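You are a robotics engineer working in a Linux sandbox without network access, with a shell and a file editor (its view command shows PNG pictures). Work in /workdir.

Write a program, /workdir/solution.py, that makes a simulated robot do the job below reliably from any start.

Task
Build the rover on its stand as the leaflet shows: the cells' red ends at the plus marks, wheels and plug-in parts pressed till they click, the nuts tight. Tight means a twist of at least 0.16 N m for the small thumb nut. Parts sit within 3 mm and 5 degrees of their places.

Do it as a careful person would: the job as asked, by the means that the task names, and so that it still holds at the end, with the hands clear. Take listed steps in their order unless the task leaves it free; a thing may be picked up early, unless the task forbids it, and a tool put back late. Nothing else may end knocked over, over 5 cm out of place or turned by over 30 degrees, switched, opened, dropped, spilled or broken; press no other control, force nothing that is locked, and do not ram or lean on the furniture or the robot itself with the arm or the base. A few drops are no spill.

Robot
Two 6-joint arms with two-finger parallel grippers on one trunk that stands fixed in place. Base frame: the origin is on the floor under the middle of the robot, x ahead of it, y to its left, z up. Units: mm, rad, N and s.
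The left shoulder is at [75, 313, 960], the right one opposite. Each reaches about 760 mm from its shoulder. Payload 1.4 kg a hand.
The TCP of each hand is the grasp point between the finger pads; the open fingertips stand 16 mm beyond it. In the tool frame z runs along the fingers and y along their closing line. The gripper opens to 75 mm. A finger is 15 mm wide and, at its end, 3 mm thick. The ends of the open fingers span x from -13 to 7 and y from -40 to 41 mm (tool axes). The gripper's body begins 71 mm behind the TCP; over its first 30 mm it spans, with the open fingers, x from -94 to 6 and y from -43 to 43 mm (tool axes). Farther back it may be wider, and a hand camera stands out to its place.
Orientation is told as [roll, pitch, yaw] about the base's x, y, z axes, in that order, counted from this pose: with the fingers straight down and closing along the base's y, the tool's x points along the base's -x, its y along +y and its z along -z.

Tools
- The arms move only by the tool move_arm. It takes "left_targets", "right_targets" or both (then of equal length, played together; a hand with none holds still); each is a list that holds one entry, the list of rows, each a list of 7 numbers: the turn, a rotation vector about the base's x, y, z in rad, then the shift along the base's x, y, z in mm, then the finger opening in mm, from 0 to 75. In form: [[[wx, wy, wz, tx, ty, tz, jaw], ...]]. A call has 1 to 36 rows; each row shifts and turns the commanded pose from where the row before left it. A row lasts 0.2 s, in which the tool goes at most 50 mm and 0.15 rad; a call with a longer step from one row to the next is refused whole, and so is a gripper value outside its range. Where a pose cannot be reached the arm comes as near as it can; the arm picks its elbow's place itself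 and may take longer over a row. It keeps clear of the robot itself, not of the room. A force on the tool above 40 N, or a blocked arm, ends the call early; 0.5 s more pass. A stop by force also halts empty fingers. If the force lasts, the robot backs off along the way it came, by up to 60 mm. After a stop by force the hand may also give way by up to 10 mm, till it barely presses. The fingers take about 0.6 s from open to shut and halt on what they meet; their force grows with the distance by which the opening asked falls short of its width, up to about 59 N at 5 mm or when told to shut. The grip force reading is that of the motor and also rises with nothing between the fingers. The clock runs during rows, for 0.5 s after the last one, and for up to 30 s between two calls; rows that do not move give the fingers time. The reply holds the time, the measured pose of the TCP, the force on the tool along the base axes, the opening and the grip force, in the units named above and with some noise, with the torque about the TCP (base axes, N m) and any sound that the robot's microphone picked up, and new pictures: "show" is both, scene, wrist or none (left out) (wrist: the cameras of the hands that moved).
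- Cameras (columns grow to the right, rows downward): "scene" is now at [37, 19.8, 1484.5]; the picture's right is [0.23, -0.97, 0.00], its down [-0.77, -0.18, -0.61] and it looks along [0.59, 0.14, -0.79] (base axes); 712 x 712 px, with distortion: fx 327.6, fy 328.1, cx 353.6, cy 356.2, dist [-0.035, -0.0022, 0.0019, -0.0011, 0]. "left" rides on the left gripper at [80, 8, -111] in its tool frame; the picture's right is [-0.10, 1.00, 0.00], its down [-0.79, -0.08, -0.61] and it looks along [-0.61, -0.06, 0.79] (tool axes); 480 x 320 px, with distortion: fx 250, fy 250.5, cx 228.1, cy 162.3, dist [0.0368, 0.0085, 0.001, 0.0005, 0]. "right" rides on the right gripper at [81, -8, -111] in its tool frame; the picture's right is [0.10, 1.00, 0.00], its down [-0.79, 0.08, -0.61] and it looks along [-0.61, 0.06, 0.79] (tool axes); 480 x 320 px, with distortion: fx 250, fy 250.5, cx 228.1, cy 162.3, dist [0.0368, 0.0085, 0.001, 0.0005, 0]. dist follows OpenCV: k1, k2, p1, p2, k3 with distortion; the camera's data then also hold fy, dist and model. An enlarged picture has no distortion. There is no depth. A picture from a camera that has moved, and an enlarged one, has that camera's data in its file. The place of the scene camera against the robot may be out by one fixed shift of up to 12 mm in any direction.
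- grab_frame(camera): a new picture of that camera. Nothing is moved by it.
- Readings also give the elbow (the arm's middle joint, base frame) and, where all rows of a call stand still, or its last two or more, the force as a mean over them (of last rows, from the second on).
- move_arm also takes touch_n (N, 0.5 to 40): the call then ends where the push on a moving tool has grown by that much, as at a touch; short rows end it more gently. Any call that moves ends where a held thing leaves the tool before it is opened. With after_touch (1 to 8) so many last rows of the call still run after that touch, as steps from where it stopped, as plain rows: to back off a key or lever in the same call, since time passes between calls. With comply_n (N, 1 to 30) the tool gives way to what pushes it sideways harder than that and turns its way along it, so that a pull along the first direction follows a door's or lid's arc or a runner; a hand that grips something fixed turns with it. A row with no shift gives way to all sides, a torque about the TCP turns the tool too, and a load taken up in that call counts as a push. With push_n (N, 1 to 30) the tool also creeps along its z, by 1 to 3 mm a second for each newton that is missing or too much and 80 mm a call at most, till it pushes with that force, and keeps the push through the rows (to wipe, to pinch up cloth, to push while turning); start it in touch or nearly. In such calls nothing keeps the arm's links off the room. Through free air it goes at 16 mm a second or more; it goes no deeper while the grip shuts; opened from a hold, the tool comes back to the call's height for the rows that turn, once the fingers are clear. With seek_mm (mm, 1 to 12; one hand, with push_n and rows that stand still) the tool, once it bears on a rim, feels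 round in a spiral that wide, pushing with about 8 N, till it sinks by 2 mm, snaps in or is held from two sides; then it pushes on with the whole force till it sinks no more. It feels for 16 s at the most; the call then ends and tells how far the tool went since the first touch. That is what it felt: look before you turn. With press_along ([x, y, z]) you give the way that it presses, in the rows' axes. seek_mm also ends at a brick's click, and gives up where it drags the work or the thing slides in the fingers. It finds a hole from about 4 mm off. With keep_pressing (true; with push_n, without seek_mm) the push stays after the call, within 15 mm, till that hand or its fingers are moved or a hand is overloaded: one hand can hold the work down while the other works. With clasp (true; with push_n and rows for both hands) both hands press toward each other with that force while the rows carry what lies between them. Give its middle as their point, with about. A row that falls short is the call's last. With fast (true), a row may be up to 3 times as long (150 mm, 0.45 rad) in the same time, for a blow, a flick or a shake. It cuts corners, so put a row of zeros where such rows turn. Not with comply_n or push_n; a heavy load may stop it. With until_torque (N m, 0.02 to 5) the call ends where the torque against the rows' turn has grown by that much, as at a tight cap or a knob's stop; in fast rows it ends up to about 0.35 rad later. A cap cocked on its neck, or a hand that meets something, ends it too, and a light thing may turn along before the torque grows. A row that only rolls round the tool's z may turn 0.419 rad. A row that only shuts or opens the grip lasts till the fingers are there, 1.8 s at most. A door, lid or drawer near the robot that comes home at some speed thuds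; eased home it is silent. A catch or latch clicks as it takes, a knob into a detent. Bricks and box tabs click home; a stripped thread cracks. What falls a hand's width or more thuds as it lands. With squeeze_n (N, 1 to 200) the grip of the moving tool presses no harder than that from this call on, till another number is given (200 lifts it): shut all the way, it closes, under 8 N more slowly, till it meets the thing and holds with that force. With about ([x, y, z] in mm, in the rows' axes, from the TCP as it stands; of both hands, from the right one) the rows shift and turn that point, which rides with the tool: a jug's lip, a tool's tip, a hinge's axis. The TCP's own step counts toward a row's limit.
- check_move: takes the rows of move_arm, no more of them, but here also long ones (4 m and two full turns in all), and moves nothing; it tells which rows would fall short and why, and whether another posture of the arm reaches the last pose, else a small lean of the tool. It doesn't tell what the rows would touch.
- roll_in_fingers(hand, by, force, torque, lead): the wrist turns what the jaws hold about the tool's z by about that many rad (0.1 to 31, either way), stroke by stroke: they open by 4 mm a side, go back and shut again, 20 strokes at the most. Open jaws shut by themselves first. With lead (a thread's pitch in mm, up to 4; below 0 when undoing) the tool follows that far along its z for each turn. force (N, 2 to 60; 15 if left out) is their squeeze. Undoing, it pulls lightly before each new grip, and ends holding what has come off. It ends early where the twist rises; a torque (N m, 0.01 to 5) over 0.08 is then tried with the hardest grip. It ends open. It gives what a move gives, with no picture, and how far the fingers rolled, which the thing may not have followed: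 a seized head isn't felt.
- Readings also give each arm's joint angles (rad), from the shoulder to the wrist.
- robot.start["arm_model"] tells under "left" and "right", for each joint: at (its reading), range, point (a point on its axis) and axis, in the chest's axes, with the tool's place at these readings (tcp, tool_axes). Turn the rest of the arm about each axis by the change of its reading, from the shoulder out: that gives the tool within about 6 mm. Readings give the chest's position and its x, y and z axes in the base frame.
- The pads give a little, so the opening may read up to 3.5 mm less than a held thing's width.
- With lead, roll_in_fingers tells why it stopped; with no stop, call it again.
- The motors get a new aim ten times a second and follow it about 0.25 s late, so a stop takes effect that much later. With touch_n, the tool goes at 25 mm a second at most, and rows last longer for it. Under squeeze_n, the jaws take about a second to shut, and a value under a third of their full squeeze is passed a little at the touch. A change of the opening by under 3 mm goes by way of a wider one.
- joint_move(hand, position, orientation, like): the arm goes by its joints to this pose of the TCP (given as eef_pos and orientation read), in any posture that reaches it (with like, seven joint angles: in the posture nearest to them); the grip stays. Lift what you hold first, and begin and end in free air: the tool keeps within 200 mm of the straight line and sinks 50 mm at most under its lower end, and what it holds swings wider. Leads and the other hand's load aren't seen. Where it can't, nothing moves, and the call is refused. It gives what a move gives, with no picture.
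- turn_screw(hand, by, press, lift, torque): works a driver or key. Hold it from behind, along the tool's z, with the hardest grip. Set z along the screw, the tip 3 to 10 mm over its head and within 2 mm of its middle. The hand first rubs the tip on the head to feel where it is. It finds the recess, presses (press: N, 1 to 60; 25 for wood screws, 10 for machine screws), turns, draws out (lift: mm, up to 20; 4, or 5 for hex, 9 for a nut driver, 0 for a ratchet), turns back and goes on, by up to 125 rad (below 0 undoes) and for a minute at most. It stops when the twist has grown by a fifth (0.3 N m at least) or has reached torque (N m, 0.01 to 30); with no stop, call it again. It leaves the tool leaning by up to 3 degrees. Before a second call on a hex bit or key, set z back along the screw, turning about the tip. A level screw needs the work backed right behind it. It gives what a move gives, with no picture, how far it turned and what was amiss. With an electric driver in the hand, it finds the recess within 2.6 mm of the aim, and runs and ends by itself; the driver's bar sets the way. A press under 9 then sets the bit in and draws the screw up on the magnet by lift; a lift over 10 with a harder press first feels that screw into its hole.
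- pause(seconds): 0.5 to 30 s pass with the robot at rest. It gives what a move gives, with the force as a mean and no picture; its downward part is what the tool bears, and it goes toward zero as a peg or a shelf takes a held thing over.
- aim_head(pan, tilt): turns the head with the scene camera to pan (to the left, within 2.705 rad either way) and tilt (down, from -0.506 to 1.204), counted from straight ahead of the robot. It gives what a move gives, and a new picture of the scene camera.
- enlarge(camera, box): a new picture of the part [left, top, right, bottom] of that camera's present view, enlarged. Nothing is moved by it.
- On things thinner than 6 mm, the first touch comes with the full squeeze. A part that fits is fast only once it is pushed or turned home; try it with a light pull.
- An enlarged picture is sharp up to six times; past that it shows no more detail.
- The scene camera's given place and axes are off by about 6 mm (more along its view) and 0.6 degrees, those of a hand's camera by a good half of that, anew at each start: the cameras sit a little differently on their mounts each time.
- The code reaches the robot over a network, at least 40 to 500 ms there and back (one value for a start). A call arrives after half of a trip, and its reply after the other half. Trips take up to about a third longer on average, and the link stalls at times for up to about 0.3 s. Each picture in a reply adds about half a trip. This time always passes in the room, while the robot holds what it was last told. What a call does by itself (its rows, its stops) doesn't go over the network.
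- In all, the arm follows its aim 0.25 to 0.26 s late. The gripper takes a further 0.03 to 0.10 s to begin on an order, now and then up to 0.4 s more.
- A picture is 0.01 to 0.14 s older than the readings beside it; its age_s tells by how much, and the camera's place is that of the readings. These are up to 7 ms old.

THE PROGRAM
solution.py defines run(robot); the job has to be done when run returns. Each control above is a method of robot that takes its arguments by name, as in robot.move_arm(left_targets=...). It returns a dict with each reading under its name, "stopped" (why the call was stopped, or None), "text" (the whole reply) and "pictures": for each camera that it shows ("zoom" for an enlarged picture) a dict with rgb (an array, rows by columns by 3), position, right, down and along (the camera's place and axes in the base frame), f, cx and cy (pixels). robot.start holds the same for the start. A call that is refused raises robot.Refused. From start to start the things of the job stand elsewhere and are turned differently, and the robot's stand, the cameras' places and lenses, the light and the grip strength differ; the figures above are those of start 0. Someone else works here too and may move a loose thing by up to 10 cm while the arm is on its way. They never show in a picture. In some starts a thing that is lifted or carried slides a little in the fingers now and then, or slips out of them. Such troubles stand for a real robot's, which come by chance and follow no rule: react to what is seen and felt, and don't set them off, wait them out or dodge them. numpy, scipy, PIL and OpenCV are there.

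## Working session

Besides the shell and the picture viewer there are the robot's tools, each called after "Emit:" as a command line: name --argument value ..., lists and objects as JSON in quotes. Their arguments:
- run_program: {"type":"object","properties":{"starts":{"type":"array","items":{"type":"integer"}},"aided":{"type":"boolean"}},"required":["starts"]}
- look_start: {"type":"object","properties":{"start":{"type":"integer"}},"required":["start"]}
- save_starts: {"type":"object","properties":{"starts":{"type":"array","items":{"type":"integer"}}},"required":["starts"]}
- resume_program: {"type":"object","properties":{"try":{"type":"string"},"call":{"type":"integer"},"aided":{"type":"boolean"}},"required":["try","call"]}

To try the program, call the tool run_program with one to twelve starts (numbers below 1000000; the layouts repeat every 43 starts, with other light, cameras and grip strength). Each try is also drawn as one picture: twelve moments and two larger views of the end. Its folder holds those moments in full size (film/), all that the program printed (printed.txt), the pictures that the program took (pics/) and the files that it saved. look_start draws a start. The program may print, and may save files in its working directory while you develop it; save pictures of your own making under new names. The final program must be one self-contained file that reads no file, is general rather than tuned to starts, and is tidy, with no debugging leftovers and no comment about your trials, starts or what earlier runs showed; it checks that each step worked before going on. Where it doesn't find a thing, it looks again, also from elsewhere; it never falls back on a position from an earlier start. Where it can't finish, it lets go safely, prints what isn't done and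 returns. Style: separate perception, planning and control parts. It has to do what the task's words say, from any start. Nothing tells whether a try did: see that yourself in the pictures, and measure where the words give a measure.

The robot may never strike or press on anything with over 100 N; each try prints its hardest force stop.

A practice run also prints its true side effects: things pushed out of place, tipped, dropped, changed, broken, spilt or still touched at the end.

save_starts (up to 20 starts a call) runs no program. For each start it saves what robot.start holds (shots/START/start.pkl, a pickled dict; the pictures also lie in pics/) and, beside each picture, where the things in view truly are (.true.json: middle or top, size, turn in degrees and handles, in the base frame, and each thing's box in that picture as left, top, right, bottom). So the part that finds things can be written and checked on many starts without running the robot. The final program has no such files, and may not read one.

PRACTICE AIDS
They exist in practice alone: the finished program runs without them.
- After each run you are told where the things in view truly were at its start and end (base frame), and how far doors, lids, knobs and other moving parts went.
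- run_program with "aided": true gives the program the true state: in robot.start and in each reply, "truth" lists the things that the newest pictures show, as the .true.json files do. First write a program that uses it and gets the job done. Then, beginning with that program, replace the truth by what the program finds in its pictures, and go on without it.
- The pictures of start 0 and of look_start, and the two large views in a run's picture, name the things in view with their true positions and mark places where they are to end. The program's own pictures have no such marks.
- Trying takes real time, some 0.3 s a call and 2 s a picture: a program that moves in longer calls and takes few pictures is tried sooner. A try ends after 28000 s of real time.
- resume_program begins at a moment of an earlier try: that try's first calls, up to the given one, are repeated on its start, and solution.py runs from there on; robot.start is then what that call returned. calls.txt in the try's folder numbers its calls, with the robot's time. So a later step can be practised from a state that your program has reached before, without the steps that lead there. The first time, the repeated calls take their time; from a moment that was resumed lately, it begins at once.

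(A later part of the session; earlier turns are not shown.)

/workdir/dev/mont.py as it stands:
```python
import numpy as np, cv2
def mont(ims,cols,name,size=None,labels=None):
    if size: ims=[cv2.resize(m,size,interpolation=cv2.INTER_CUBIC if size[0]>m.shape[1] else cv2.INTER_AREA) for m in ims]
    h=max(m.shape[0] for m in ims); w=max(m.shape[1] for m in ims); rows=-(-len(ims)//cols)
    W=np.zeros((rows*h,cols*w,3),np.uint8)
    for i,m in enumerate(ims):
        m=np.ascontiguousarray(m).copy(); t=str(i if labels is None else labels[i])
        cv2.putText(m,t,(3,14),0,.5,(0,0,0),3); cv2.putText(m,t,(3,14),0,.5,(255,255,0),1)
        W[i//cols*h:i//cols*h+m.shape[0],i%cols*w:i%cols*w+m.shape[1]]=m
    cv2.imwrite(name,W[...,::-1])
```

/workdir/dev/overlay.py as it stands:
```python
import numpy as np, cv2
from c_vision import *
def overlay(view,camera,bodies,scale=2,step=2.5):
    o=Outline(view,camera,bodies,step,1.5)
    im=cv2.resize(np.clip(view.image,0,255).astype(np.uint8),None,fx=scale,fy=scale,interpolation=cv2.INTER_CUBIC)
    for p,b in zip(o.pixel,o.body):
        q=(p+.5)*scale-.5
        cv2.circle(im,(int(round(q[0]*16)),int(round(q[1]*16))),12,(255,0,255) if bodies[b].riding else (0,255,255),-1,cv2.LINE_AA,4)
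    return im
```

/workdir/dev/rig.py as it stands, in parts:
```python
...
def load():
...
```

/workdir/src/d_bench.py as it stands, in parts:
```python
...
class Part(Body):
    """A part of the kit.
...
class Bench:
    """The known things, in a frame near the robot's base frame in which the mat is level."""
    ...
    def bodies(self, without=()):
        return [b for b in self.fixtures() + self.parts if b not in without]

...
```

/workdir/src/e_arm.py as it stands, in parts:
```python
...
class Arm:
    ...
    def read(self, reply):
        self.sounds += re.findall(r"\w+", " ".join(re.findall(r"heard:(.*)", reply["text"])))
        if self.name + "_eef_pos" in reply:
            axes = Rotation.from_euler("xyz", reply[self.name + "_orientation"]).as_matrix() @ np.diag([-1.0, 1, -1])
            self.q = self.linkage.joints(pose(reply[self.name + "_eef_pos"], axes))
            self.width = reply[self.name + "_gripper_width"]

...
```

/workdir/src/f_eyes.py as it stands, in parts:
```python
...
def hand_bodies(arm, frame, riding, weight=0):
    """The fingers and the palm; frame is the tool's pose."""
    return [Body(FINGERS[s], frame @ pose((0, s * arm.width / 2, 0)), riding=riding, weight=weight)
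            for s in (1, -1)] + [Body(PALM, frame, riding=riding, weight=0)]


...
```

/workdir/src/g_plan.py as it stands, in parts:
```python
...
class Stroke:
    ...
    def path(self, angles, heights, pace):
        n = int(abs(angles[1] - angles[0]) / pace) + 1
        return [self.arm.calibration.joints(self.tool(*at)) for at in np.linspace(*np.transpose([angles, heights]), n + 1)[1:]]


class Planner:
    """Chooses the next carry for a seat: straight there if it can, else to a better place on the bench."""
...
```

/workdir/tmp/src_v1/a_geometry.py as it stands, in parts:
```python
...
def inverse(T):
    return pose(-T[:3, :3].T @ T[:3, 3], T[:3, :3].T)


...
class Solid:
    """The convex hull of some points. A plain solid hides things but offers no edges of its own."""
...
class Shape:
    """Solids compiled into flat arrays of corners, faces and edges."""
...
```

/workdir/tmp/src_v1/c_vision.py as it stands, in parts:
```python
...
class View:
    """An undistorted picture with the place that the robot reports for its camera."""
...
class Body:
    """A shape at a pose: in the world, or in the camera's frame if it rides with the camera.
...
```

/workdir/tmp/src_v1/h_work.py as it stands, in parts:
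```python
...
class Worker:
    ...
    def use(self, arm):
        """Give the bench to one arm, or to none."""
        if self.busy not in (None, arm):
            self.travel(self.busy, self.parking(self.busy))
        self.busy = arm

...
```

```bash
cd /workdir && cat > dev/lint.py <<'EOF'
import ast,sys,builtins,importlib.util,symtable,re
f=sys.argv[1] if len(sys.argv)>1 else '/workdir/tmp/final.py'
src=open(f).read(); spec=importlib.util.spec_from_file_location('m',f); m=importlib.util.module_from_spec(spec); spec.loader.exec_module(m)
def walk(t):
    for s in t.get_symbols():
        if s.is_global() and s.is_referenced() and not hasattr(m,s.get_name()) and not hasattr(builtins,s.get_name()): print('undefined',s.get_name(),'in',t.get_name())
        if t.get_type()=='function' and s.is_local() and not s.is_referenced() and not s.is_parameter() and not s.get_name().startswith(('_','.')) and not any(c.lookup(s.get_name()).is_free() for c in t.get_children() if s.get_name() in c.get_identifiers()): print('unused local',s.get_name(),'in',t.get_name())
    for c in t.get_children(): walk(c)
walk(symtable.symtable(src,f,'exec'))
tree=ast.parse(src); defined=set(); used=set(); names=set()
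for n in ast.walk(tree):
    if isinstance(n,ast.Attribute): (defined if isinstance(n.ctx,ast.Store) else used).add(n.attr)
    if isinstance(n,(ast.FunctionDef,ast.ClassDef)): defined.add(n.name)
    if isinstance(n,ast.Name) and isinstance(n.ctx,ast.Load): names.add(n.id)
    if isinstance(n,(ast.ClassDef,ast.Module)):
        for b in n.body:
            if isinstance(b,ast.Assign): defined|={x.id for t in b.targets for x in ast.walk(t) if isinstance(x,ast.Name)}
import numpy as np,cv2,itertools,functools,contextlib,copy
from scipy.spatial.transform import Rotation
lib=set().union(*map(dir,(np,np.linalg,np.ndarray,cv2,itertools,functools,contextlib,copy,re,re.Match,Rotation,list,str,dict,np.maximum)))|{'equations','neighbors','simplices','volume','start','Refused','enlarge','aim_head','grab_frame','move_arm','check_move'}
print('unknown attrs',used-defined-lib); print('never used',{d for d in defined-used-names if not d.startswith('__')}-{'run'})
print('long lines',sum(len(l)>130 for l in src.split('\n')))
EOF
python3 dev/lint.py
cat > dev/use.sh <<'EOF'
#!/bin/bash
# usage: use.sh 'python expression in s giving the steps' [real seconds]
cat > /workdir/solution.py <<EOT
import os; os.environ['OMP_NUM_THREADS']=os.environ['OPENBLAS_NUM_THREADS']='1'
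import sys; sys.path[:0]=['/workdir/dev','/workdir/src']
import rig
def run(robot):
    s=int(os.getcwd().split('start')[-1].split('/')[0].split('_')[0])
    rig.drive(robot,$1,${2:-1e9})
EOT
EOF
chmod +x dev/use.sh; dev/use.sh '[0,1,2,3] if s in (0,1,4,6) else [4,5,6,7] if s in (2,5,10) else [8,9,10,11,12] if s in (7,8,11) else [8,9,10,11,15,16,17]' 900; cat solution.py
```

```text
undefined a in top
undefined k in top
undefined x in top
undefined y in top
undefined z in top
undefined name in top
undefined s in top
undefined y0 in top
undefined y1 in top
undefined side in top
unused local a in lathe
unused local mean in lathe
unused local z in finger_shape
unused local y0 in finger_shape
unused local y1 in finger_shape
unused local good in on_edges
unused local total in candidates
unused local axes in loads
unused local middles in loads
unused local pinch in see_load
unused local close in clearance
unused local chassis in next_carry
unused local terrain in next_carry
unused local leave in next_carry
unused local y0 in free_places
unused local cramped in free_places
unused local middle in lookouts
unused local terrain in lookouts
unused local points in route
unused local twist in feel
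unknown attrs set()
never used {'leave_cost'}
long lines 20
import os; os.environ['OMP_NUM_THREADS']=os.environ['OPENBLAS_NUM_THREADS']='1'
import sys; sys.path[:0]=['/workdir/dev','/workdir/src']
import rig
def run(robot):
    s=int(os.getcwd().split('start')[-1].split('/')[0].split('_')[0])
    rig.drive(robot,[0,1,2,3] if s in (0,1,4,6) else [4,5,6,7] if s in (2,5,10) else [8,9,10,11,12] if s in (7,8,11) else [8,9,10,11,15,16,17],900)
```

Emit:
run_program --starts '[0,1,4,6,2,5,10,7,8,11,9,12]'

```text
start 0: the program ran to its end; ended at 212 s after 148 calls; force stops 0; side effects: none; picture: runs/016_start0/film.png
truly, at the start (base frame, mm): gear motor middle [578.0, 241.0, 762.0], turned -92.0 degrees; gear motor middle [430.0, -94.0, 762.0], turned -89.0 degrees; spacer middle [539.0, 327.0, 764.0], turned 66.0 degrees; spacer middle [617.0, 326.0, 764.0], turned -12.0 degrees; spacer middle [390.0, 364.0, 746.0], turned -93.0 degrees; rover deck middle [612.0, -198.0, 769.0], turned -90.0 degrees; rover cell middle [446.0, 350.0, 759.0], turned -91.0 degrees; rover cell middle [501.0, 348.0, 759.0], turned -91.0 degrees; ball caster middle [378.0, 35.0, 753.0], turned 147.0 degrees; line sensor middle [507.0, 223.0, 760.0], turned -91.0 degrees; drive wheel middle [584.0, 357.0, 778.0], turned 179.0 degrees; drive wheel middle [446.0, -220.0, 778.0], turned -180.0 degrees; small thumb nut middle [500.0, -65.0, 756.0], turned -90.0 degrees; small thumb nut middle [500.0, -125.0, 756.0], turned -90.0 degrees; small thumb nut middle [500.0, -185.0, 756.0], turned -90.0 degrees; control module middle [557.0, -75.0, 760.0], turned -90.0 degrees
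truly, at the end (base frame, mm): gear motor middle [578.0, 241.0, 763.0], turned 13.0 degrees; gear motor middle [430.0, -94.0, 762.0], turned -89.0 degrees; spacer middle [539.0, 327.0, 764.0], turned 66.0 degrees; spacer middle [617.0, 326.0, 764.0], turned -12.0 degrees; spacer middle [390.0, 364.0, 746.0], turned -93.0 degrees; rover deck middle [612.0, -198.0, 769.0], turned -90.0 degrees; rover cell middle [535.0, 75.0, 784.0], turned -90.0 degrees; rover cell middle [570.0, 75.0, 785.0], turned -90.0 degrees; ball caster middle [502.0, 75.0, 773.0], turned 7.0 degrees; line sensor middle [477.0, 75.0, 776.0], turned -90.0 degrees; drive wheel middle [585.0, 357.0, 778.0], turned 179.0 degrees; drive wheel middle [446.0, -220.0, 778.0], turned -180.0 degrees; small thumb nut middle [500.0, -65.0, 756.0], turned -90.0 degrees; small thumb nut middle [500.0, -125.0, 756.0], turned -90.0 degrees; small thumb nut middle [500.0, -185.0, 756.0], turned -90.0 degrees; control module middle [557.0, -75.0, 760.0], turned -90.0 degrees

start 1: the program ran to its end; ended at 667 s after 378 calls; force stops 0; side effects: none; picture: runs/016_start1/film.png
truly, at the start (base frame, mm): gear motor middle [378.0, 194.0, 762.0], turned -92.0 degrees; gear motor middle [222.0, -132.0, 762.0], turned -89.0 degrees; spacer middle [504.0, 308.0, 764.0], turned 8.0 degrees; spacer middle [335.0, 310.0, 764.0], turned -83.0 degrees; spacer middle [383.0, 269.0, 764.0], turned 7.0 degrees; rover deck middle [404.0, -236.0, 769.0], turned -90.0 degrees; rover cell middle [247.0, 302.0, 759.0], turned -91.0 degrees; rover cell middle [302.0, 301.0, 759.0], turned -91.0 degrees; ball caster middle [209.0, 134.0, 763.0], turned -45.0 degrees; drive wheel middle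 [384.0, 309.0, 778.0], turned 179.0 degrees; drive wheel middle [238.0, -258.0, 778.0], turned 180.0 degrees; small thumb nut middle [292.0, -103.0, 756.0], turned -90.0 degrees; small thumb nut middle [292.0, -163.0, 756.0], turned -90.0 degrees; small thumb nut middle [292.0, -223.0, 756.0], turned -90.0 degrees; control module middle [349.0, -113.0, 760.0], turned -90.0 degrees; distance sensor middle [407.0, -113.0, 767.0], turned -90.0 degrees
truly, at the end (base frame, mm): gear motor middle [378.0, 194.0, 762.0], turned -91.0 degrees; gear motor middle [222.0, -132.0, 762.0], turned -89.0 degrees; spacer middle [504.0, 308.0, 764.0], turned 8.0 degrees; spacer middle [335.0, 310.0, 764.0], turned -83.0 degrees; spacer middle [383.0, 269.0, 764.0], turned 7.0 degrees; rover deck middle [404.0, -236.0, 769.0], turned -90.0 degrees; rover cell middle [335.0, 25.0, 784.0], turned -91.0 degrees; rover cell middle [370.0, 25.0, 784.0], turned -90.0 degrees; ball caster middle [302.0, 25.0, 773.0], turned 96.0 degrees; drive wheel middle [384.0, 309.0, 778.0], turned 179.0 degrees; drive wheel middle [238.0, -258.0, 778.0], turned 180.0 degrees; small thumb nut middle [292.0, -103.0, 756.0], turned -90.0 degrees; small thumb nut middle [292.0, -163.0, 756.0], turned -90.0 degrees; small thumb nut middle [292.0, -223.0, 756.0], turned -90.0 degrees; control module middle [349.0, -113.0, 760.0], turned -90.0 degrees; distance sensor middle [407.0, -113.0, 767.0], turned -90.0 degrees
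failed line sensor

start 4: the program ran to its end; ended at 335 s after 192 calls; force stops 0; side effects: none; picture: runs/016_start4/film.png
truly, at the start (base frame, mm): gear motor middle [465.0, 115.0, 762.0], turned -91.0 degrees; gear motor middle [303.0, -235.0, 762.0], turned -90.0 degrees; spacer middle [529.0, 193.0, 764.0], turned -163.0 degrees; spacer middle [611.0, 219.0, 754.0], turned 125.0 degrees; spacer middle [565.0, 216.0, 764.0], turned -173.0 degrees; rover deck middle [481.0, -345.0, 769.0], turned -92.0 degrees; rover cell middle [331.0, 220.0, 759.0], turned -90.0 degrees; rover cell middle [386.0, 220.0, 759.0], turned -90.0 degrees; ball caster middle [610.0, -42.0, 753.0], turned 102.0 degrees; line sensor middle [279.0, 222.0, 755.0], turned 174.0 degrees; drive wheel middle [469.0, 230.0, 778.0], turned -180.0 degrees; drive wheel middle [315.0, -361.0, 778.0], turned 178.0 degrees; small thumb nut middle [374.0, -208.0, 756.0], turned -92.0 degrees; small thumb nut middle [372.0, -268.0, 756.0], turned -92.0 degrees; small thumb nut middle [370.0, -328.0, 756.0], turned -92.0 degrees; control module middle [267.0, -430.0, 751.0], turned -155.0 degrees
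truly, at the end (base frame, mm): gear motor middle [465.0, 115.0, 763.0], turned 15.0 degrees; gear motor middle [303.0, -235.0, 762.0], turned -90.0 degrees; spacer middle [529.0, 193.0, 764.0], turned -163.0 degrees; spacer middle [611.0, 219.0, 754.0], turned 125.0 degrees; spacer middle [565.0, 216.0, 764.0], turned -173.0 degrees; rover deck middle [481.0, -345.0, 769.0], turned -92.0 degrees; rover cell middle [470.0, -75.0, 785.0], turned -90.0 degrees; rover cell middle [435.0, -75.0, 784.0], turned -90.0 degrees; ball caster middle [610.0, -42.0, 753.0], turned 102.0 degrees; line sensor middle [377.0, -75.0, 776.0], turned -89.0 degrees; drive wheel middle [471.0, 230.0, 778.0], turned 0.0 degrees; drive wheel middle [315.0, -361.0, 778.0], turned 178.0 degrees; small thumb nut middle [374.0, -208.0, 756.0], turned -92.0 degrees; small thumb nut middle [372.0, -268.0, 756.0], turned -92.0 degrees; small thumb nut middle [370.0, -328.0, 756.0], turned -92.0 degrees; control module middle [267.0, -430.0, 751.0], turned -155.0 degrees

start 6: the program ran to its end; ended at 1295 s after 510 calls; force stops 0; side effects: none; picture: runs/016_start6/film.png
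truly, at the start (base frame, mm): gear motor middle [515.0, 215.0, 762.0], turned -91.0 degrees; gear motor middle [373.0, -127.0, 762.0], turned -90.0 degrees; spacer middle [616.0, 298.0, 764.0], turned -109.0 degrees; spacer middle [660.0, 313.0, 746.0], turned -137.0 degrees; spacer middle [600.0, 200.0, 764.0], turned -90.0 degrees; rover deck middle [552.0, -235.0, 769.0], turned -91.0 degrees; rover cell middle [381.0, 320.0, 759.0], turned -90.0 degrees; rover cell middle [436.0, 320.0, 759.0], turned -90.0 degrees; ball caster middle [492.0, 121.0, 752.0], turned -18.0 degrees; line sensor middle [445.0, 195.0, 760.0], turned -90.0 degrees; drive wheel middle [519.0, 330.0, 778.0], turned -180.0 degrees; drive wheel middle [386.0, -253.0, 778.0], turned 179.0 degrees; small thumb nut middle [444.0, -99.0, 756.0], turned -91.0 degrees; small thumb nut middle [442.0, -159.0, 756.0], turned -91.0 degrees; small thumb nut middle [441.0, -219.0, 756.0], turned -91.0 degrees; control module middle [500.0, -111.0, 760.0], turned -91.0 degrees
truly, at the end (base frame, mm): gear motor middle [515.0, 215.0, 762.0], turned -94.0 degrees; gear motor middle [373.0, -127.0, 762.0], turned -90.0 degrees; spacer middle [616.0, 298.0, 764.0], turned -109.0 degrees; spacer middle [660.0, 313.0, 746.0], turned -137.0 degrees; spacer middle [600.0, 200.0, 764.0], turned -90.0 degrees; rover deck middle [552.0, -235.0, 769.0], turned -91.0 degrees; rover cell middle [408.0, 319.0, 789.0], turned -89.0 degrees; ball caster middle [492.0, 121.0, 752.0], turned -18.0 degrees; line sensor middle [445.0, 195.0, 760.0], turned -90.0 degrees; drive wheel middle [521.0, 329.0, 778.0], turned -180.0 degrees; drive wheel middle [386.0, -253.0, 778.0], turned 179.0 degrees; small thumb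 nut middle [444.0, -99.0, 756.0], turned -91.0 degrees; small thumb nut middle [442.0, -159.0, 756.0], turned -91.0 degrees; small thumb nut middle [441.0, -219.0, 756.0], turned -91.0 degrees; control module middle [500.0, -111.0, 760.0], turned -91.0 degrees; distance sensor middle [558.0, -112.0, 767.0], turned -91.0 degrees
failed rear cell

start 2: the program ran to its end; ended at 204 s after 146 calls; force stops 0; side effects: none; picture: runs/016_start2/film.png
truly, at the start (base frame, mm): gear motor middle [452.0, 103.0, 762.0], turned -92.0 degrees; gear motor middle [336.0, -235.0, 762.0], turned -86.0 degrees; spacer middle [526.0, 188.0, 764.0], turned 86.0 degrees; spacer middle [559.0, 189.0, 764.0], turned 91.0 degrees; spacer middle [618.0, 197.0, 754.0], turned -73.0 degrees; rover deck middle [523.0, -329.0, 769.0], turned -87.0 degrees; rover cell middle [320.0, 211.0, 759.0], turned -91.0 degrees; rover cell middle [375.0, 210.0, 759.0], turned -91.0 degrees; ball caster middle [606.0, -19.0, 753.0], turned -17.0 degrees; line sensor middle [381.0, 85.0, 760.0], turned -91.0 degrees; drive wheel middle [458.0, 218.0, 778.0], turned 179.0 degrees; drive wheel middle [358.0, -359.0, 778.0], turned -177.0 degrees; small thumb nut middle [405.0, -202.0, 756.0], turned -87.0 degrees; small thumb nut middle [407.0, -262.0, 756.0], turned -87.0 degrees; small thumb nut middle [410.0, -322.0, 756.0], turned -87.0 degrees; control module middle [462.0, -209.0, 760.0], turned -87.0 degrees
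truly, at the end (base frame, mm): gear motor middle [507.0, -31.0, 787.0], turned 79.0 degrees; gear motor middle [506.0, -119.0, 788.0], turned 90.0 degrees; spacer middle [526.0, 188.0, 764.0], turned 86.0 degrees; spacer middle [559.0, 189.0, 764.0], turned 91.0 degrees; spacer middle [618.0, 197.0, 754.0], turned -73.0 degrees; rover deck middle [523.0, -329.0, 769.0], turned -87.0 degrees; rover cell middle [320.0, 211.0, 759.0], turned -91.0 degrees; rover cell middle [375.0, 210.0, 759.0], turned -91.0 degrees; ball caster middle [606.0, -19.0, 753.0], turned -17.0 degrees; line sensor middle [381.0, 85.0, 760.0], turned -91.0 degrees; drive wheel middle [507.0, 2.0, 787.0], turned 180.0 degrees; drive wheel middle [506.0, -152.0, 787.0], turned 177.0 degrees; small thumb nut middle [405.0, -202.0, 756.0], turned -87.0 degrees; small thumb nut middle [408.0, -262.0, 756.0], turned -87.0 degrees; small thumb nut middle [410.0, -322.0, 756.0], turned -87.0 degrees; control module middle [462.0, -209.0, 760.0], turned -87.0 degrees

start 5: the program ran to its end; ended at 217 s after 152 calls; force stops 0; side effects: none; picture: runs/016_start5/film.png
truly, at the start (base frame, mm): gear motor middle [399.0, 101.0, 762.0], turned -93.0 degrees; gear motor middle [312.0, -241.0, 762.0], turned -85.0 degrees; spacer middle [480.0, 195.0, 764.0], turned -127.0 degrees; spacer middle [425.0, 181.0, 764.0], turned 12.0 degrees; spacer middle [599.0, 199.0, 754.0], turned 112.0 degrees; rover deck middle [499.0, -335.0, 769.0], turned -87.0 degrees; rover cell middle [272.0, 214.0, 759.0], turned -93.0 degrees; rover cell middle [327.0, 211.0, 759.0], turned -93.0 degrees; ball caster middle [519.0, 47.0, 763.0], turned 106.0 degrees; line sensor middle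 [328.0, 86.0, 760.0], turned -93.0 degrees; drive wheel middle [409.0, 216.0, 778.0], turned 177.0 degrees; drive wheel middle [335.0, -366.0, 778.0], turned -177.0 degrees; small thumb nut middle [380.0, -208.0, 756.0], turned -87.0 degrees; small thumb nut middle [383.0, -268.0, 756.0], turned -87.0 degrees; small thumb nut middle [387.0, -328.0, 756.0], turned -87.0 degrees; control module middle [438.0, -215.0, 760.0], turned -87.0 degrees
truly, at the end (base frame, mm): gear motor middle [456.0, -31.0, 788.0], turned 90.0 degrees; gear motor middle [456.0, -119.0, 788.0], turned 89.0 degrees; spacer middle [479.0, 195.0, 764.0], turned -127.0 degrees; spacer middle [425.0, 181.0, 764.0], turned 12.0 degrees; spacer middle [599.0, 199.0, 754.0], turned 112.0 degrees; rover deck middle [499.0, -335.0, 769.0], turned -87.0 degrees; rover cell middle [272.0, 214.0, 759.0], turned -93.0 degrees; rover cell middle [327.0, 211.0, 759.0], turned -93.0 degrees; ball caster middle [519.0, 47.0, 763.0], turned 106.0 degrees; line sensor middle [328.0, 86.0, 760.0], turned -93.0 degrees; drive wheel middle [456.0, 2.0, 787.0], turned 175.0 degrees; drive wheel middle [455.0, -152.0, 787.0], turned 176.0 degrees; small thumb nut middle [380.0, -208.0, 756.0], turned -87.0 degrees; small thumb nut middle [383.0, -268.0, 756.0], turned -87.0 degrees; small thumb nut middle [387.0, -328.0, 756.0], turned -87.0 degrees; control module middle [438.0, -215.0, 760.0], turned -87.0 degrees

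start 10: the program ran to its end; ended at 294 s after 172 calls; force stops 0; side effects: none; picture: runs/016_start10/film.png
truly, at the start (base frame, mm): gear motor middle [515.0, 165.0, 762.0], turned -91.0 degrees; gear motor middle [419.0, -185.0, 762.0], turned -90.0 degrees; spacer middle [326.0, 340.0, 754.0], turned 118.0 degrees; spacer middle [576.0, 249.0, 764.0], turned -35.0 degrees; rover deck middle [598.0, -293.0, 769.0], turned -92.0 degrees; rover cell middle [381.0, 270.0, 759.0], turned -90.0 degrees; rover cell middle [436.0, 270.0, 759.0], turned -90.0 degrees; ball caster middle [663.0, 159.0, 752.0], turned 79.0 degrees; line sensor middle [445.0, 145.0, 760.0], turned -90.0 degrees; drive wheel middle [519.0, 280.0, 778.0], turned -180.0 degrees; drive wheel middle [432.0, -311.0, 778.0], turned 178.0 degrees; small thumb nut middle [490.0, -157.0, 756.0], turned -92.0 degrees; small thumb nut middle [488.0, -217.0, 756.0], turned -92.0 degrees; small thumb nut middle [487.0, -277.0, 756.0], turned -92.0 degrees; control module middle [547.0, -169.0, 760.0], turned -92.0 degrees; distance sensor middle [605.0, -170.0, 767.0], turned -92.0 degrees
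truly, at the end (base frame, mm): gear motor middle [556.0, 20.0, 788.0], turned 91.0 degrees; gear motor middle [556.0, -69.0, 788.0], turned 90.0 degrees; spacer middle [326.0, 340.0, 754.0], turned 118.0 degrees; spacer middle [576.0, 249.0, 764.0], turned -35.0 degrees; spacer middle [680.0, 281.0, 754.0], turned 11.0 degrees; rover deck middle [598.0, -293.0, 769.0], turned -92.0 degrees; rover cell middle [382.0, 270.0, 759.0], turned -90.0 degrees; rover cell middle [437.0, 270.0, 759.0], turned -90.0 degrees; ball caster middle [663.0, 159.0, 752.0], turned 79.0 degrees; line sensor middle [446.0, 145.0, 760.0], turned -90.0 degrees; drive wheel middle [555.0, 52.0, 787.0], turned -179.0 degrees; drive wheel middle [555.0, -102.0, 787.0], turned 177.0 degrees; small thumb nut middle [490.0, -157.0, 756.0], turned -92.0 degrees; small thumb nut middle [488.0, -217.0, 756.0], turned -92.0 degrees; small thumb nut middle [487.0, -277.0, 756.0], turned -92.0 degrees; control module middle [547.0, -169.0, 760.0], turned -92.0 degrees

start 7: the program ran to its end; ended at 923 s after 433 calls; force stops 0; side effects: none; picture: runs/016_start7/film.png
truly, at the start (base frame, mm): gear motor middle [515.0, 165.0, 762.0], turned -90.0 degrees; gear motor middle [380.0, -194.0, 762.0], turned -88.0 degrees; spacer middle [613.0, 241.0, 764.0], turned -91.0 degrees; spacer middle [619.0, 280.0, 764.0], turned -24.0 degrees; spacer middle [600.0, 150.0, 764.0], turned -90.0 degrees; rover deck middle [562.0, -298.0, 769.0], turned -90.0 degrees; rover cell middle [381.0, 270.0, 759.0], turned -90.0 degrees; rover cell middle [436.0, 270.0, 759.0], turned -90.0 degrees; ball caster middle [637.0, 203.0, 763.0], turned -176.0 degrees; line sensor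 middle [445.0, 145.0, 760.0], turned -90.0 degrees; drive wheel middle [519.0, 280.0, 778.0], turned -180.0 degrees; drive wheel middle [396.0, -320.0, 778.0], turned -180.0 degrees; small thumb nut middle [450.0, -165.0, 756.0], turned -90.0 degrees; small thumb nut middle [450.0, -225.0, 756.0], turned -90.0 degrees; small thumb nut middle [450.0, -285.0, 756.0], turned -90.0 degrees; control module middle [507.0, -175.0, 760.0], turned -90.0 degrees
truly, at the end (base frame, mm): gear motor middle [515.0, 165.0, 762.0], turned -90.0 degrees; gear motor middle [380.0, -194.0, 762.0], turned -88.0 degrees; spacer middle [349.0, 370.0, 754.0], turned 55.0 degrees; spacer middle [619.0, 280.0, 764.0], turned -24.0 degrees; spacer middle [587.0, -24.0, 789.0], turned -119.0 degrees; rover deck middle [562.0, -298.0, 769.0], turned -90.0 degrees; rover cell middle [381.0, 270.0, 759.0], turned -90.0 degrees; rover cell middle [436.0, 270.0, 759.0], turned -90.0 degrees; ball caster middle [637.0, 203.0, 763.0], turned -176.0 degrees; line sensor middle [445.0, 145.0, 760.0], turned -90.0 degrees; drive wheel middle [519.0, 280.0, 778.0], turned -180.0 degrees; drive wheel middle [396.0, -320.0, 778.0], turned -180.0 degrees; small thumb nut middle [450.0, -165.0, 756.0], turned -90.0 degrees; small thumb nut middle [450.0, -225.0, 756.0], turned -90.0 degrees; small thumb nut middle [450.0, -285.0, 756.0], turned -90.0 degrees; control module middle [507.0, -175.0, 760.0], turned -90.0 degrees

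start 8: the program ran to its end; ended at 297 s after 181 calls; force stops 0; side effects: none; picture: runs/016_start8/film.png
truly, at the start (base frame, mm): gear motor middle [515.0, 64.0, 762.0], turned -91.0 degrees; gear motor middle [378.0, -286.0, 762.0], turned -87.0 degrees; spacer middle [559.0, 139.0, 764.0], turned -93.0 degrees; spacer middle [503.0, 146.0, 764.0], turned 172.0 degrees; spacer middle [329.0, 160.0, 754.0], turned 174.0 degrees; rover deck middle [562.0, -385.0, 769.0], turned -88.0 degrees; rover cell middle [381.0, 170.0, 759.0], turned -90.0 degrees; rover cell middle [436.0, 170.0, 759.0], turned -90.0 degrees; ball caster middle [363.0, -59.0, 753.0], turned -104.0 degrees; line sensor middle [445.0, 45.0, 760.0], turned -90.0 degrees; drive wheel middle [519.0, 180.0, 778.0], turned -180.0 degrees; drive wheel middle [397.0, -411.0, 778.0], turned -178.0 degrees; small thumb nut middle [447.0, -255.0, 756.0], turned -88.0 degrees; small thumb nut middle [448.0, -315.0, 756.0], turned -88.0 degrees; small thumb nut middle [450.0, -375.0, 756.0], turned -88.0 degrees; control module middle [504.0, -263.0, 760.0], turned -88.0 degrees
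truly, at the end (base frame, mm): gear motor middle [515.0, 64.0, 762.0], turned -91.0 degrees; gear motor middle [378.0, -286.0, 762.0], turned -86.0 degrees; spacer middle [501.0, -75.0, 789.0], turned 113.0 degrees; spacer middle [587.0, -125.0, 789.0], turned 69.0 degrees; spacer middle [501.0, -175.0, 789.0], turned 131.0 degrees; rover deck middle [537.0, -125.0, 810.0], turned -90.0 degrees; rover cell middle [381.0, 170.0, 759.0], turned -90.0 degrees; rover cell middle [436.0, 170.0, 759.0], turned -90.0 degrees; ball caster middle [363.0, -59.0, 753.0], turned -104.0 degrees; line sensor middle [445.0, 45.0, 760.0], turned -90.0 degrees; drive wheel middle [519.0, 180.0, 778.0], turned -180.0 degrees; drive wheel middle [397.0, -411.0, 778.0], turned -178.0 degrees; small thumb nut middle [447.0, -255.0, 756.0], turned -88.0 degrees; small thumb nut middle [448.0, -315.0, 756.0], turned -88.0 degrees; small thumb nut middle [450.0, -375.0, 756.0], turned -88.0 degrees; control module middle [504.0, -263.0, 760.0], turned -88.0 degrees

start 11: the program ran to its end; ended at 303 s after 181 calls; force stops 0; side effects: none; picture: runs/016_start11/film.png
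truly, at the start (base frame, mm): gear motor middle [396.0, 254.0, 762.0], turned -92.0 degrees; gear motor middle [282.0, -81.0, 762.0], turned -87.0 degrees; spacer middle [543.0, 353.0, 746.0], turned -93.0 degrees; spacer middle [482.0, 298.0, 764.0], turned -91.0 degrees; spacer middle [407.0, 332.0, 764.0], turned -168.0 degrees; rover deck middle [466.0, -181.0, 769.0], turned -89.0 degrees; rover cell middle [264.0, 362.0, 759.0], turned -91.0 degrees; rover cell middle [319.0, 361.0, 759.0], turned -91.0 degrees; ball caster middle [279.0, 67.0, 753.0], turned 120.0 degrees; line sensor middle [325.0, 236.0, 760.0], turned -91.0 degrees; drive wheel middle [402.0, 369.0, 778.0], turned 179.0 degrees; drive wheel middle [300.0, -206.0, 778.0], turned -179.0 degrees; small thumb nut middle [351.0, -50.0, 756.0], turned -89.0 degrees; small thumb nut middle [352.0, -110.0, 756.0], turned -89.0 degrees; small thumb nut middle [353.0, -170.0, 756.0], turned -89.0 degrees; control module middle [408.0, -59.0, 760.0], turned -89.0 degrees
truly, at the end (base frame, mm): gear motor middle [396.0, 254.0, 762.0], turned -92.0 degrees; gear motor middle [282.0, -81.0, 762.0], turned -87.0 degrees; spacer middle [402.0, 25.0, 789.0], turned -14.0 degrees; spacer middle [487.0, 74.0, 789.0], turned -122.0 degrees; spacer middle [402.0, 125.0, 789.0], turned 154.0 degrees; rover deck middle [438.0, 75.0, 810.0], turned -90.0 degrees; rover cell middle [264.0, 362.0, 759.0], turned -91.0 degrees; rover cell middle [319.0, 361.0, 759.0], turned -91.0 degrees; ball caster middle [279.0, 67.0, 753.0], turned 120.0 degrees; line sensor middle [325.0, 236.0, 760.0], turned -91.0 degrees; drive wheel middle [402.0, 369.0, 778.0], turned 179.0 degrees; drive wheel middle [300.0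, -206.0, 778.0], turned -179.0 degrees; small thumb nut middle [351.0, -50.0, 756.0], turned -89.0 degrees; small thumb nut middle [352.0, -110.0, 756.0], turned -89.0 degrees; small thumb nut middle [353.0, -170.0, 756.0], turned -89.0 degrees; control module middle [408.0, -59.0, 760.0], turned -89.0 degrees

start 9: the program ran to its end; ended at 277 s after 159 calls; force stops 0; side effects: none; picture: runs/016_start9/film.png
truly, at the start (base frame, mm): gear motor middle [515.0, 164.0, 762.0], turned -90.0 degrees; gear motor middle [349.0, -191.0, 762.0], turned -89.0 degrees; spacer middle [676.0, 279.0, 754.0], turned 19.0 degrees; spacer middle [527.0, 242.0, 764.0], turned 61.0 degrees; spacer middle [639.0, 275.0, 764.0], turned -122.0 degrees; rover deck middle [530.0, -296.0, 769.0], turned -90.0 degrees; rover cell middle [381.0, 270.0, 759.0], turned -90.0 degrees; rover cell middle [436.0, 270.0, 759.0], turned -90.0 degrees; ball caster middle [596.0, 108.0, 763.0], turned -84.0 degrees; line sensor middle [445.0, 145.0, 760.0], turned -90.0 degrees; drive wheel middle [519.0, 280.0, 778.0], turned -180.0 degrees; drive wheel middle [364.0, -317.0, 778.0], turned 180.0 degrees; small thumb nut middle [419.0, -162.0, 756.0], turned -90.0 degrees; small thumb nut middle [419.0, -222.0, 756.0], turned -90.0 degrees; small thumb nut middle [419.0, -282.0, 756.0], turned -90.0 degrees; control module middle [476.0, -173.0, 760.0], turned -90.0 degrees
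truly, at the end (base frame, mm): gear motor middle [515.0, 164.0, 762.0], turned -90.0 degrees; gear motor middle [349.0, -191.0, 762.0], turned -88.0 degrees; spacer middle [587.0, -24.0, 789.0], turned -59.0 degrees; spacer middle [501.0, 25.0, 789.0], turned -99.0 degrees; spacer middle [502.0, -75.0, 789.0], turned -34.0 degrees; rover deck middle [538.0, -25.0, 810.0], turned -90.0 degrees; rover cell middle [381.0, 270.0, 759.0], turned -90.0 degrees; rover cell middle [436.0, 270.0, 759.0], turned -90.0 degrees; ball caster middle [596.0, 108.0, 763.0], turned -84.0 degrees; line sensor middle [445.0, 145.0, 760.0], turned -90.0 degrees; drive wheel middle [519.0, 280.0, 778.0], turned -180.0 degrees; drive wheel middle [364.0, -317.0, 778.0], turned 180.0 degrees; small thumb nut middle [419.0, -162.0, 756.0], turned -90.0 degrees; small thumb nut middle [419.0, -222.0, 756.0], turned -90.0 degrees; small thumb nut middle [419.0, -282.0, 756.0], turned -90.0 degrees; control module middle [476.0, -173.0, 760.0], turned -90.0 degrees

start 12: the program ran to its end; ended at 767 s after 480 calls; force stops 0; side effects: none; picture: runs/016_start12/film.png
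truly, at the start (base frame, mm): gear motor middle [510.0, 211.0, 762.0], turned -91.0 degrees; gear motor middle [383.0, -136.0, 762.0], turned -86.0 degrees; spacer middle [646.0, 330.0, 754.0], turned 110.0 degrees; spacer middle [660.0, 296.0, 754.0], turned -51.0 degrees; spacer middle [698.0, 301.0, 754.0], turned 74.0 degrees; rover deck middle [569.0, -232.0, 769.0], turned -88.0 degrees; rover cell middle [375.0, 315.0, 759.0], turned -89.0 degrees; rover cell middle [430.0, 316.0, 759.0], turned -89.0 degrees; ball caster middle [375.0, 249.0, 763.0], turned 94.0 degrees; line sensor middle [440.0, 191.0, 760.0], turned -89.0 degrees; drive wheel middle [513.0, 327.0, 778.0], turned -179.0 degrees; drive wheel middle [404.0, -260.0, 778.0], turned -178.0 degrees; small thumb nut middle [452.0, -103.0, 756.0], turned -88.0 degrees; small thumb nut middle [454.0, -163.0, 756.0], turned -88.0 degrees; small thumb nut middle [457.0, -223.0, 756.0], turned -88.0 degrees; control module middle [509.0, -111.0, 760.0], turned -88.0 degrees
truly, at the end (base frame, mm): gear motor middle [510.0, 211.0, 762.0], turned -91.0 degrees; gear motor middle [383.0, -136.0, 762.0], turned -86.0 degrees; spacer middle [660.0, 296.0, 754.0], turned -51.0 degrees; rover deck middle [533.0, 27.0, 812.0], turned -89.0 degrees; rover cell middle [375.0, 315.0, 759.0], turned -89.0 degrees; rover cell middle [430.0, 316.0, 759.0], turned -89.0 degrees; ball caster middle [375.0, 249.0, 763.0], turned 94.0 degrees; line sensor middle [440.0, 191.0, 760.0], turned -89.0 degrees; drive wheel middle [513.0, 327.0, 778.0], turned -179.0 degrees; drive wheel middle [404.0, -260.0, 778.0], turned -178.0 degrees; small thumb nut middle [452.0, -103.0, 756.0], turned -88.0 degrees; small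 thumb nut middle [454.0, -163.0, 756.0], turned -88.0 degrees; small thumb nut middle [457.0, -223.0, 756.0], turned -88.0 degrees; control module middle [509.0, -111.0, 760.0], turned -88.0 degrees; distance sensor middle [567.0, -109.0, 767.0], turned -88.0 degrees; beacon middle [619.0, -107.0, 764.0], turned -88.0 degrees
failed right spacer
```

```bash
cd /workdir; for s in 0 1 4 6 2 5 10 7 8 11 9 12; do echo "-- $s: $(grep '===' runs/016_start$s/log.txt | sed 's/^[0-9]* === //; s/ cpu / c/; s/ real / r/; s/ t / t/' | tr '\n' ';')"; done | cut -c1-420; for s in 0 1 4 6 2 5 10 7 8 11 9 12; do grep -h '!!\|FAILED\|Error' runs/016_start$s/log.txt | cut -d' ' -f2- | cut -c1-90 | sed 's/<.*//' | sort | uniq -c | sed "s/^/$s:/"; done
```

```text
-- 0: surveyed t6 c13 r56;prepared t47 c19 r115;rear cell OK t78 c28 r214;front cell OK t116 c35 r351;line sensor OK t146 c44 r466;caster OK t206 c61 r660;end t212 c62 r671;
-- 1: surveyed t9 c43 r153;prepared t124 c55 r394;rear cell OK t162 c63 r539;front cell OK t199 c70 r679;line sensor FAILED t199 c81 r691;caster OK t660 c299 r1782;end t666 c300 r1789;
-- 4: surveyed t6 c23 r101;prepared t62 c28 r194;rear cell OK t126 c41 r408;front cell OK t184 c55 r627;line sensor OK t328 c90 r985;end t335 c90 r993;
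-- 6: surveyed t4 c14 r69;prepared t53 c20 r134;rear cell FAILED t1287 c253 r2595;end t1294 c253 r2603;
-- 2: surveyed t3 c10 r33;prepared t42 c16 r92;left motor OK t85 c28 r216;right motor OK t124 c38 r367;left wheel OK t160 c44 r487;right wheel OK t198 c52 r626;end t204 c53 r634;
-- 5: surveyed t6 c13 r49;prepared t57 c23 r140;left motor OK t100 c35 r251;right motor OK t134 c43 r386;left wheel OK t174 c51 r531;right wheel OK t211 c60 r675;end t217 c60 r686;
-- 10: surveyed t6 c9 r43;prepared t51 c15 r98;left motor OK t146 c39 r384;right motor OK t193 c47 r556;left wheel OK t238 c56 r711;right wheel OK t287 c65 r854;end t294 c66 r862;
-- 7: surveyed t7 c14 r50;prepared t63 c20 r118;rear spacer OK t915 c133 r2564;end t922 c133 r2573;
-- 8: surveyed t6 c11 r55;prepared t48 c16 r117;rear spacer OK t143 c37 r460;left spacer OK t195 c47 r631;right spacer OK t250 c55 r802;deck OK t291 c65 r916;end t297 c65 r922;
-- 11: surveyed t4 c14 r72;prepared t51 c20 r129;rear spacer OK t93 c29 r278;left spacer OK t136 c40 r420;right spacer OK t246 c83 r763;deck OK t296 c94 r907;end t302 c94 r916;
-- 9: surveyed t3 c11 r45;prepared t52 c17 r104;rear spacer OK t102 c30 r231;left spacer OK t162 c40 r444;right spacer OK t221 c48 r650;deck OK t270 c57 r1181;end t277 c58 r1189;
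-- 12: surveyed t3 c10 r62;prepared t42 c15 r117;rear spacer OK t83 c26 r260;left spacer OK t139 c36 r428;right spacer FAILED t190 c49 r560;deck OK t761 c358 r2060;end t766 c358 r2066;
1:      1   look FAILED r 
1:     12 !! caster: the caster is not where it was
1:     14 !! line sensor: no hand can get at the line sensor or its place
1:      1 === line sensor FAILED t 199 cpu 81 real 691
4:      1 !! line sensor: the line sensor is not where it was
4:      1 !! line sensor: the line sensor is nowhere to be seen
4:      1 !! rear cell: the cell has slipped
6:     19   look FAILED l 
6:     10   look FAILED r 
6:      1 !! The cell has not gone in.
6:      1 !! rear cell: no hand can get at the cell or its place
6:     11 !! rear cell: the cell is not where it was
6:      1 !! rear cell: the cell is nowhere to be seen
6:      1 !! rear cell: the left hand's camera does not make out the bench
6:      1 === rear cell FAILED t 1287 cpu 253 real 2595
7:     15 !! The spacer has not gone in.
8:      1 !! The spacer has not gone in.
12:      2   look FAILED l 
12:      5 !! The deck has not gone in.
12:      7 !! deck: the deck has not stayed where it was put
12:     14 !! right spacer: the left arm was stopped: the pose is out of reach
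12:      1 === right spacer FAILED t 190 cpu 49 real 560
```

```bash
cd /workdir; cat > dev/replay.py <<'EOF'
"""Offline access to a run's looks: python3 dev/replay.py RUN n1 n2 ... draws tmp/ov.png"""
import sys,os,pickle,json,glob; sys.path[:0]=['/workdir/dev','/workdir/src']
from h_work import *
import rig
from rig import fmt
from overlay import overlay
from mont import mont
np.set_printoptions(precision=2,suppress=True,linewidth=160)
def quiet(f=lambda *a:print(' ',*map(fmt,a))):
    for m in list(sys.modules.values()):
        if getattr(m,'__file__',None) and m.__file__.startswith('/workdir/src'): m.note=f
quiet()
KINDS={s.kind.name:s.kind for s in STEPS}; SEATS={s.name:s for s in STEPS}
def rdir(run): a,b=run.split('/'); return f'/workdir/runs/{int(a):03d}_start{b}'
def records(run):
    f=open(rdir(run)+'/looks.pkl','rb'); out=[]
    while True:
        try: out.append(pickle.load(f))
        except EOFError: return out
def picture(run,k):
    f=glob.glob(f'{rdir(run)}/pics/{k:03d}_*.png')[0]; p=json.load(open(f[:-3]+'json')); p['rgb']=cv2.imread(f)[...,::-1]; return p
def bench_of(s):
    b=Bench(s['chassis']); b.front=s['front']; b.trays=[Body(TRAYS[k].shape,T) for k,T in s['trays']]
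    b.obstacles=[Body(Shape([Solid(p,WHITE)]),np.eye(4),weight=0) for p in s['obstacles']]
    for k,T,seat,level,rough in s['parts']:
        p=Part(KINDS[k],T,level,rough); p.seat=SEATS.get(seat); b.parts.append(p)
    return b
class R:
    def __init__(s,run): s.start=pickle.load(open(f"/workdir/shots/{run.split('/')[1]}/start.pkl" if os.path.exists(f"/workdir/shots/{run.split('/')[1]}") else '/workdir/shots/0/start.pkl','rb'))
def sight(run,n,recs=None):
    recs=recs or records(run); r=max((r for r in recs if r['what']=='look' and r['n']<=n),key=lambda r:r['n'])
    s=object.__new__(Sight); s.bench=bench_of(r['bench']); s.rec=r
    s.views=[View(picture(run,k)) for k in range(r['pic']-r['views']+1,r['pic']+1)]
    class A: width=r['width']; mount=r['mount']
    s.part=None if r['part'] is None else s.bench.parts[r['part']]; s.camera=r['camera']; s.hand=hand_bodies(A,inverse(r['mount']),True); s.sure=r['ok']
    later=min([x['n'] for x in recs if x['what']=='look' and x['n']>r['n']]+[1e9])
    s.fits=[x for x in recs if x['what']=='fit' and r['n']<=x['n']<later]
    return s
def planner(run,n):
    r=max((r for r in records(run) if r['what']=='plan' and r['n']<=n),key=lambda r:r['n']); b=bench_of(r['bench']); arms=[Arm(R(run),k) for k in('left','right')]
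    for a,(q,mount,st,sh) in zip(arms,r['arms']): a.q,a.mount,a.calibration.state,a.shunned=q,mount,st,sh
    return Planner(b,arms),SEATS[r['seat']]
def draw(s,plain=False):
    if s.fits: s.part.pose=max(s.fits,key=lambda f:f['support'])['pose']
    B=[Body(b.shape,b.pose,weight=b.weight) for b in s.bench.bodies()]+s.hand
    return [v.image if plain else overlay(v,s.camera,B,1,6) for v in s.views]
if __name__=='__main__':
    ims=[]; L=[]; run=None; plain=False; only=None
    for a in sys.argv[1:]:
        if '/' in a: run=a; recs=records(run)
        elif a=='plain': plain=not plain
        elif a in('wide','zoom','both'): only=a
        else:
            d=draw(sight(run,int(a),recs),plain); d=d[:1] if only=='wide' else d[-1:] if only=='zoom' else d; ims+=d; L+=[f'{run} {a}']*len(d)
    mont(ims,2 if len(ims)<5 else 3 if len(ims)<10 else 4,'/workdir/tmp/ov.png',(480,320) if len(ims)>4 else (660,440),L)
EOF
grep -v '  look [lr]' runs/016_start6/log.txt | cut -c1-200 | sed -n 1,42p
```

```text
11 found caster [491.3 117.4 755.4] 0.29 True 1.53
11 found spacer [615.3 294.6 767.8] 1.00 True 1.34
11 found spacer [599.2 196.5 767.7] 1.00 True 1.33
11 found spacer [659.3 309.0 749.8] -0.00 True 1.10
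11 === surveyed t 4 cpu 14 real 69
28 === prepared t 53 cpu 20 real 134
28 carry rear cell left cost 0.9 w18 +12 +8 (14, 0, 37, 0.31) (17, 9, 37, 0.32) from [436. 316. 763.]
33 locate cell <-0.7 0.0 -0.0 | 0.4 -0.1 -0.2> True [np.float64(0.77)] 245
36 locate cell <-0.2 0.0 0.0 | -0.6 -0.0 -0.5> True [np.float64(0.77)] 257
37 down <0.1 -0.1 -0.2 | 0.1 -0.9 0.7>
38 shut 16.80 18 <-0.2 -0.1 -0.1 | 0.1 -0.9 -0.6> <-0.3 -0.0 0.1 | 0.0 -0.0 -1.3>
40 grasped <-0.0 0.0 0.0 | -0.2 -0.2 -0.1> 0.71 235
44   slid? <0.1 0.0 -0.0 | 0.1 -0.0 -0.1> 0.57 <0.0 0.0 -0.1 | 0.1 -0.1 -0.2> 0.62
44 hold <0.0 -0.0 0.1 | -0.1 0.0 0.2> 0.62 240
47   slid? <0.1 -0.0 0.1 | -0.0 0.0 -0.0> 0.60 <-0.3 0.0 0.2 | -0.3 1.0 1.4> 0.69
47 hold <-0.1 -0.3 -0.3 | 0.6 -0.0 -1.6> 0.69 244
51 ready <0.0 0.2 0.1 | -0.9 0.6 -1.1>
   [52 move_arm {'touch_n': 16}] stopped in row 18 (left hand): touch
52 pushed 16 <-0.7 0.0 -0.1 | -1.4 -1.9 3.2>
53 felt <-0.6 -0.5 0.0 | 0.5 -0.5 2.7>
   [54 move_arm {'touch_n': 22}] stopped in row 21 (left hand): touch
54 pushed 22 <-0.5 -0.2 0.3 | -0.8 -1.4 0.5>
54 !! The cell has not gone in.
59   look FAILED l <-0.2 0.3 0.1 | 0.4 0.3 -2.3> 0.16 1926
59 !! rear cell: the left hand's camera does not make out the bench
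   [63 move_arm {'touch_n': 5}] stopped in row 2 (left hand): touch
64 carry rear cell left cost 0.9 w18 +12 +8 (14, 0, 37, 0.31) (17, 9, 37, 0.32) from [381. 316. 763.]
   [67 move_arm ] heard: snap
69   look FAILED l <0.1 -0.4 -0.1 | 1.8 -0.6 1.7> 0.36 457
69 locate cell <0.2 -0.0 1.2 | -0.1 -0.2 -0.0> True [np.float64(0.02)] 238
69 !! rear cell: the cell is not where it was
80 found cell [424.1 330.6 762.5] -0.99 True 1.08
91   look FAILED l <-0.1 -0.0 0.3 | 2.2 -0.3 0.7> 0.30 961
94   look FAILED r <0.7 0.9 0.5 | -1.4 -3.2 -0.7> 0.15 782
104 carry rear cell left cost 0.9 w18 +12 +8 (14, -2, 37, 0.31) (17, 9, 37, 0.32) from [424. 330. 762.]
   [108 move_arm ] heard: snap
110 locate cell <-0.1 0.0 -0.5 | -0.0 -0.8 0.0> True [np.float64(0.13)] 234
110 !! rear cell: the cell is not where it was
121 found cell [424.3 351.5 762.5] -0.99 True 0.93
133   look FAILED l <0.0 -0.1 0.2 | 1.6 -0.1 -0.2> 0.29 965
136   look FAILED r <0.7 0.8 0.4 | -0.2 -1.9 1.6> 0.15 786
146 carry rear cell left cost 0.9 w18 +12 +8 (15, -2, 37, 0.31) (17, 9, 37, 0.32) from [424. 352. 762.]
```

```bash
cd /workdir; grep -v '  look [lr]' runs/016_start7/log.txt | cut -c1-170 | sed -n 5,48p
```

```text
11 found spacer [603.7 151.9 768.7] 1.00 True 1.21
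11 === surveyed t 7 cpu 14 real 50
28 === prepared t 63 cpu 20 real 118
28 carry rear spacer left cost 2.7 w12 +12 +8 (37, 0, 14, 0.32) (37, 0, 14, 0.26) from [604. 152. 769.]
33 locate spacer <0.2 -0.7 -61.3 | -3.7 3.8 2.9> False [np.float64(0.86), np.float64(0.88), np.float64(0.96)] 217
36 locate spacer <0.0 0.1 0.0 | 0.1 -0.3 -0.7> False [np.float64(0.96)] 231
37 down <-0.1 0.3 -0.1 | -1.7 0.2 -1.3>
39 shut 12.20 12 <0.0 -0.2 0.0 | -0.3 -1.0 0.1> <0.2 -0.2 0.2 | 0.4 0.1 0.3>
41 grasped <0.5 0.6 0.0 | 1.8 1.0 -0.9> 0.94 176
45 hold <0.1 -0.1 -0.1 | -0.0 -0.0 0.1> 0.85 177
48 hold <-0.0 0.0 0.0 | -0.1 0.0 0.1> 0.92 180
52 ready <-0.1 0.0 0.0 | 1.1 0.1 -1.1>
53 probe <-1.0 -1.4 -0.0 | 4.4 -2.3 36.3> 39.50
54 felt <-0.9 -1.3 -0.2 | 4.2 -2.9 33.0>
57 hold <-0.1 0.3 0.1 | -0.1 0.0 -0.0> 0.80 118
57 seen <-0.8 -1.1 -0.0 | 6.4 -2.6 2.8>
58 felt <-1.1 -1.8 0.0 | 5.9 -2.8 1.0>
61 hold <0.2 0.3 -0.2 | 0.1 -0.1 -0.0> 0.85 122
61 seen <-1.1 -1.1 0.0 | 6.4 -2.7 1.6>
61 !! The spacer has not gone in.
66 hold <-0.2 -0.0 0.1 | -0.0 0.0 0.1> 0.85 179
69 hold <-0.1 0.1 0.1 | -0.0 0.0 0.0> 0.87 177
73 ready <0.0 0.0 -0.2 | -1.4 -1.2 0.4>
74 probe <-0.8 -1.4 0.0 | 4.1 -2.3 39.4> 39.50
75 felt <-0.7 -1.1 -0.1 | 4.9 -3.2 33.5>
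78 hold <0.0 -0.0 -0.0 | 0.0 0.0 -0.0> 0.81 120
78 seen <-1.2 -2.0 -0.1 | 5.0 -4.9 6.1>
79 felt <-0.9 -1.4 -0.1 | 6.2 -4.3 1.3>
82 hold <0.0 0.1 -0.0 | 0.0 -0.0 -0.0> 0.76 122
82 seen <-0.9 -1.4 -0.2 | 5.1 -4.5 2.4>
82 !! The spacer has not gone in.
87 hold <-0.1 -0.0 0.0 | -0.1 0.0 0.1> 0.89 176
90 hold <-0.0 0.1 0.0 | 0.0 0.0 -0.0> 0.89 177
90 ready <0.2 0.4 0.0 | 0.1 0.6 0.7>
91 probe <-0.5 -0.9 0.1 | 4.3 -1.9 38.1> 39.50
92 felt <-0.8 -1.1 0.1 | 5.1 -2.4 31.5>
95 hold <0.0 0.0 -0.0 | 0.0 0.0 -0.0> 0.78 121
95 seen <-1.1 -1.7 -0.1 | 5.1 -4.7 3.8>
96 felt <-0.8 -1.2 0.1 | 5.9 -3.1 0.4>
99 hold <0.3 0.1 -0.3 | 0.1 -0.1 -0.1> 0.84 122
99 seen <-1.2 -1.1 -0.1 | 5.1 -4.6 1.2>
99 !! The spacer has not gone in.
104 hold <-0.1 0.1 0.1 | -0.1 -0.0 0.1> 0.84 178
107 hold <-0.1 -0.0 0.1 | -0.0 0.1 0.0> 0.86 180
```

```bash
cd /workdir; python3 dev/replay.py 16/6 wide 47 59 69 91 16/7 both 33 48 57 61
```

```text
Traceback (most recent call last):
  File "/workdir/dev/replay.py", line 54, in <module>
    d=draw(sight(run,int(a),recs),plain); d=d[:1] if only=='wide' else d[-1:] if only=='zoom' else d; ims+=d; L+=[f'{run} {a}']*len(d)
           ~~~~~^^^^^^^^^^^^^^^^^
  File "/workdir/dev/replay.py", line 33, in sight
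    s.views=[View(picture(run,k)) for k in range(r['pic']-r['views']+1,r['pic']+1)]
                  ~~~~~~~^^^^^^^
  File "/workdir/dev/replay.py", line 21, in picture
    f=glob.glob(f'{rdir(run)}/pics/{k:03d}_*.png')[0]; p=json.load(open(f[:-3]+'json')); p['rgb']=cv2.imread(f)[...,::-1]; return p
      ~~~~~~~~~~~~~~~~~~~~~~~~~~~~~~~~~~~~~~~~~~~~^^^
IndexError: list index out of range
```

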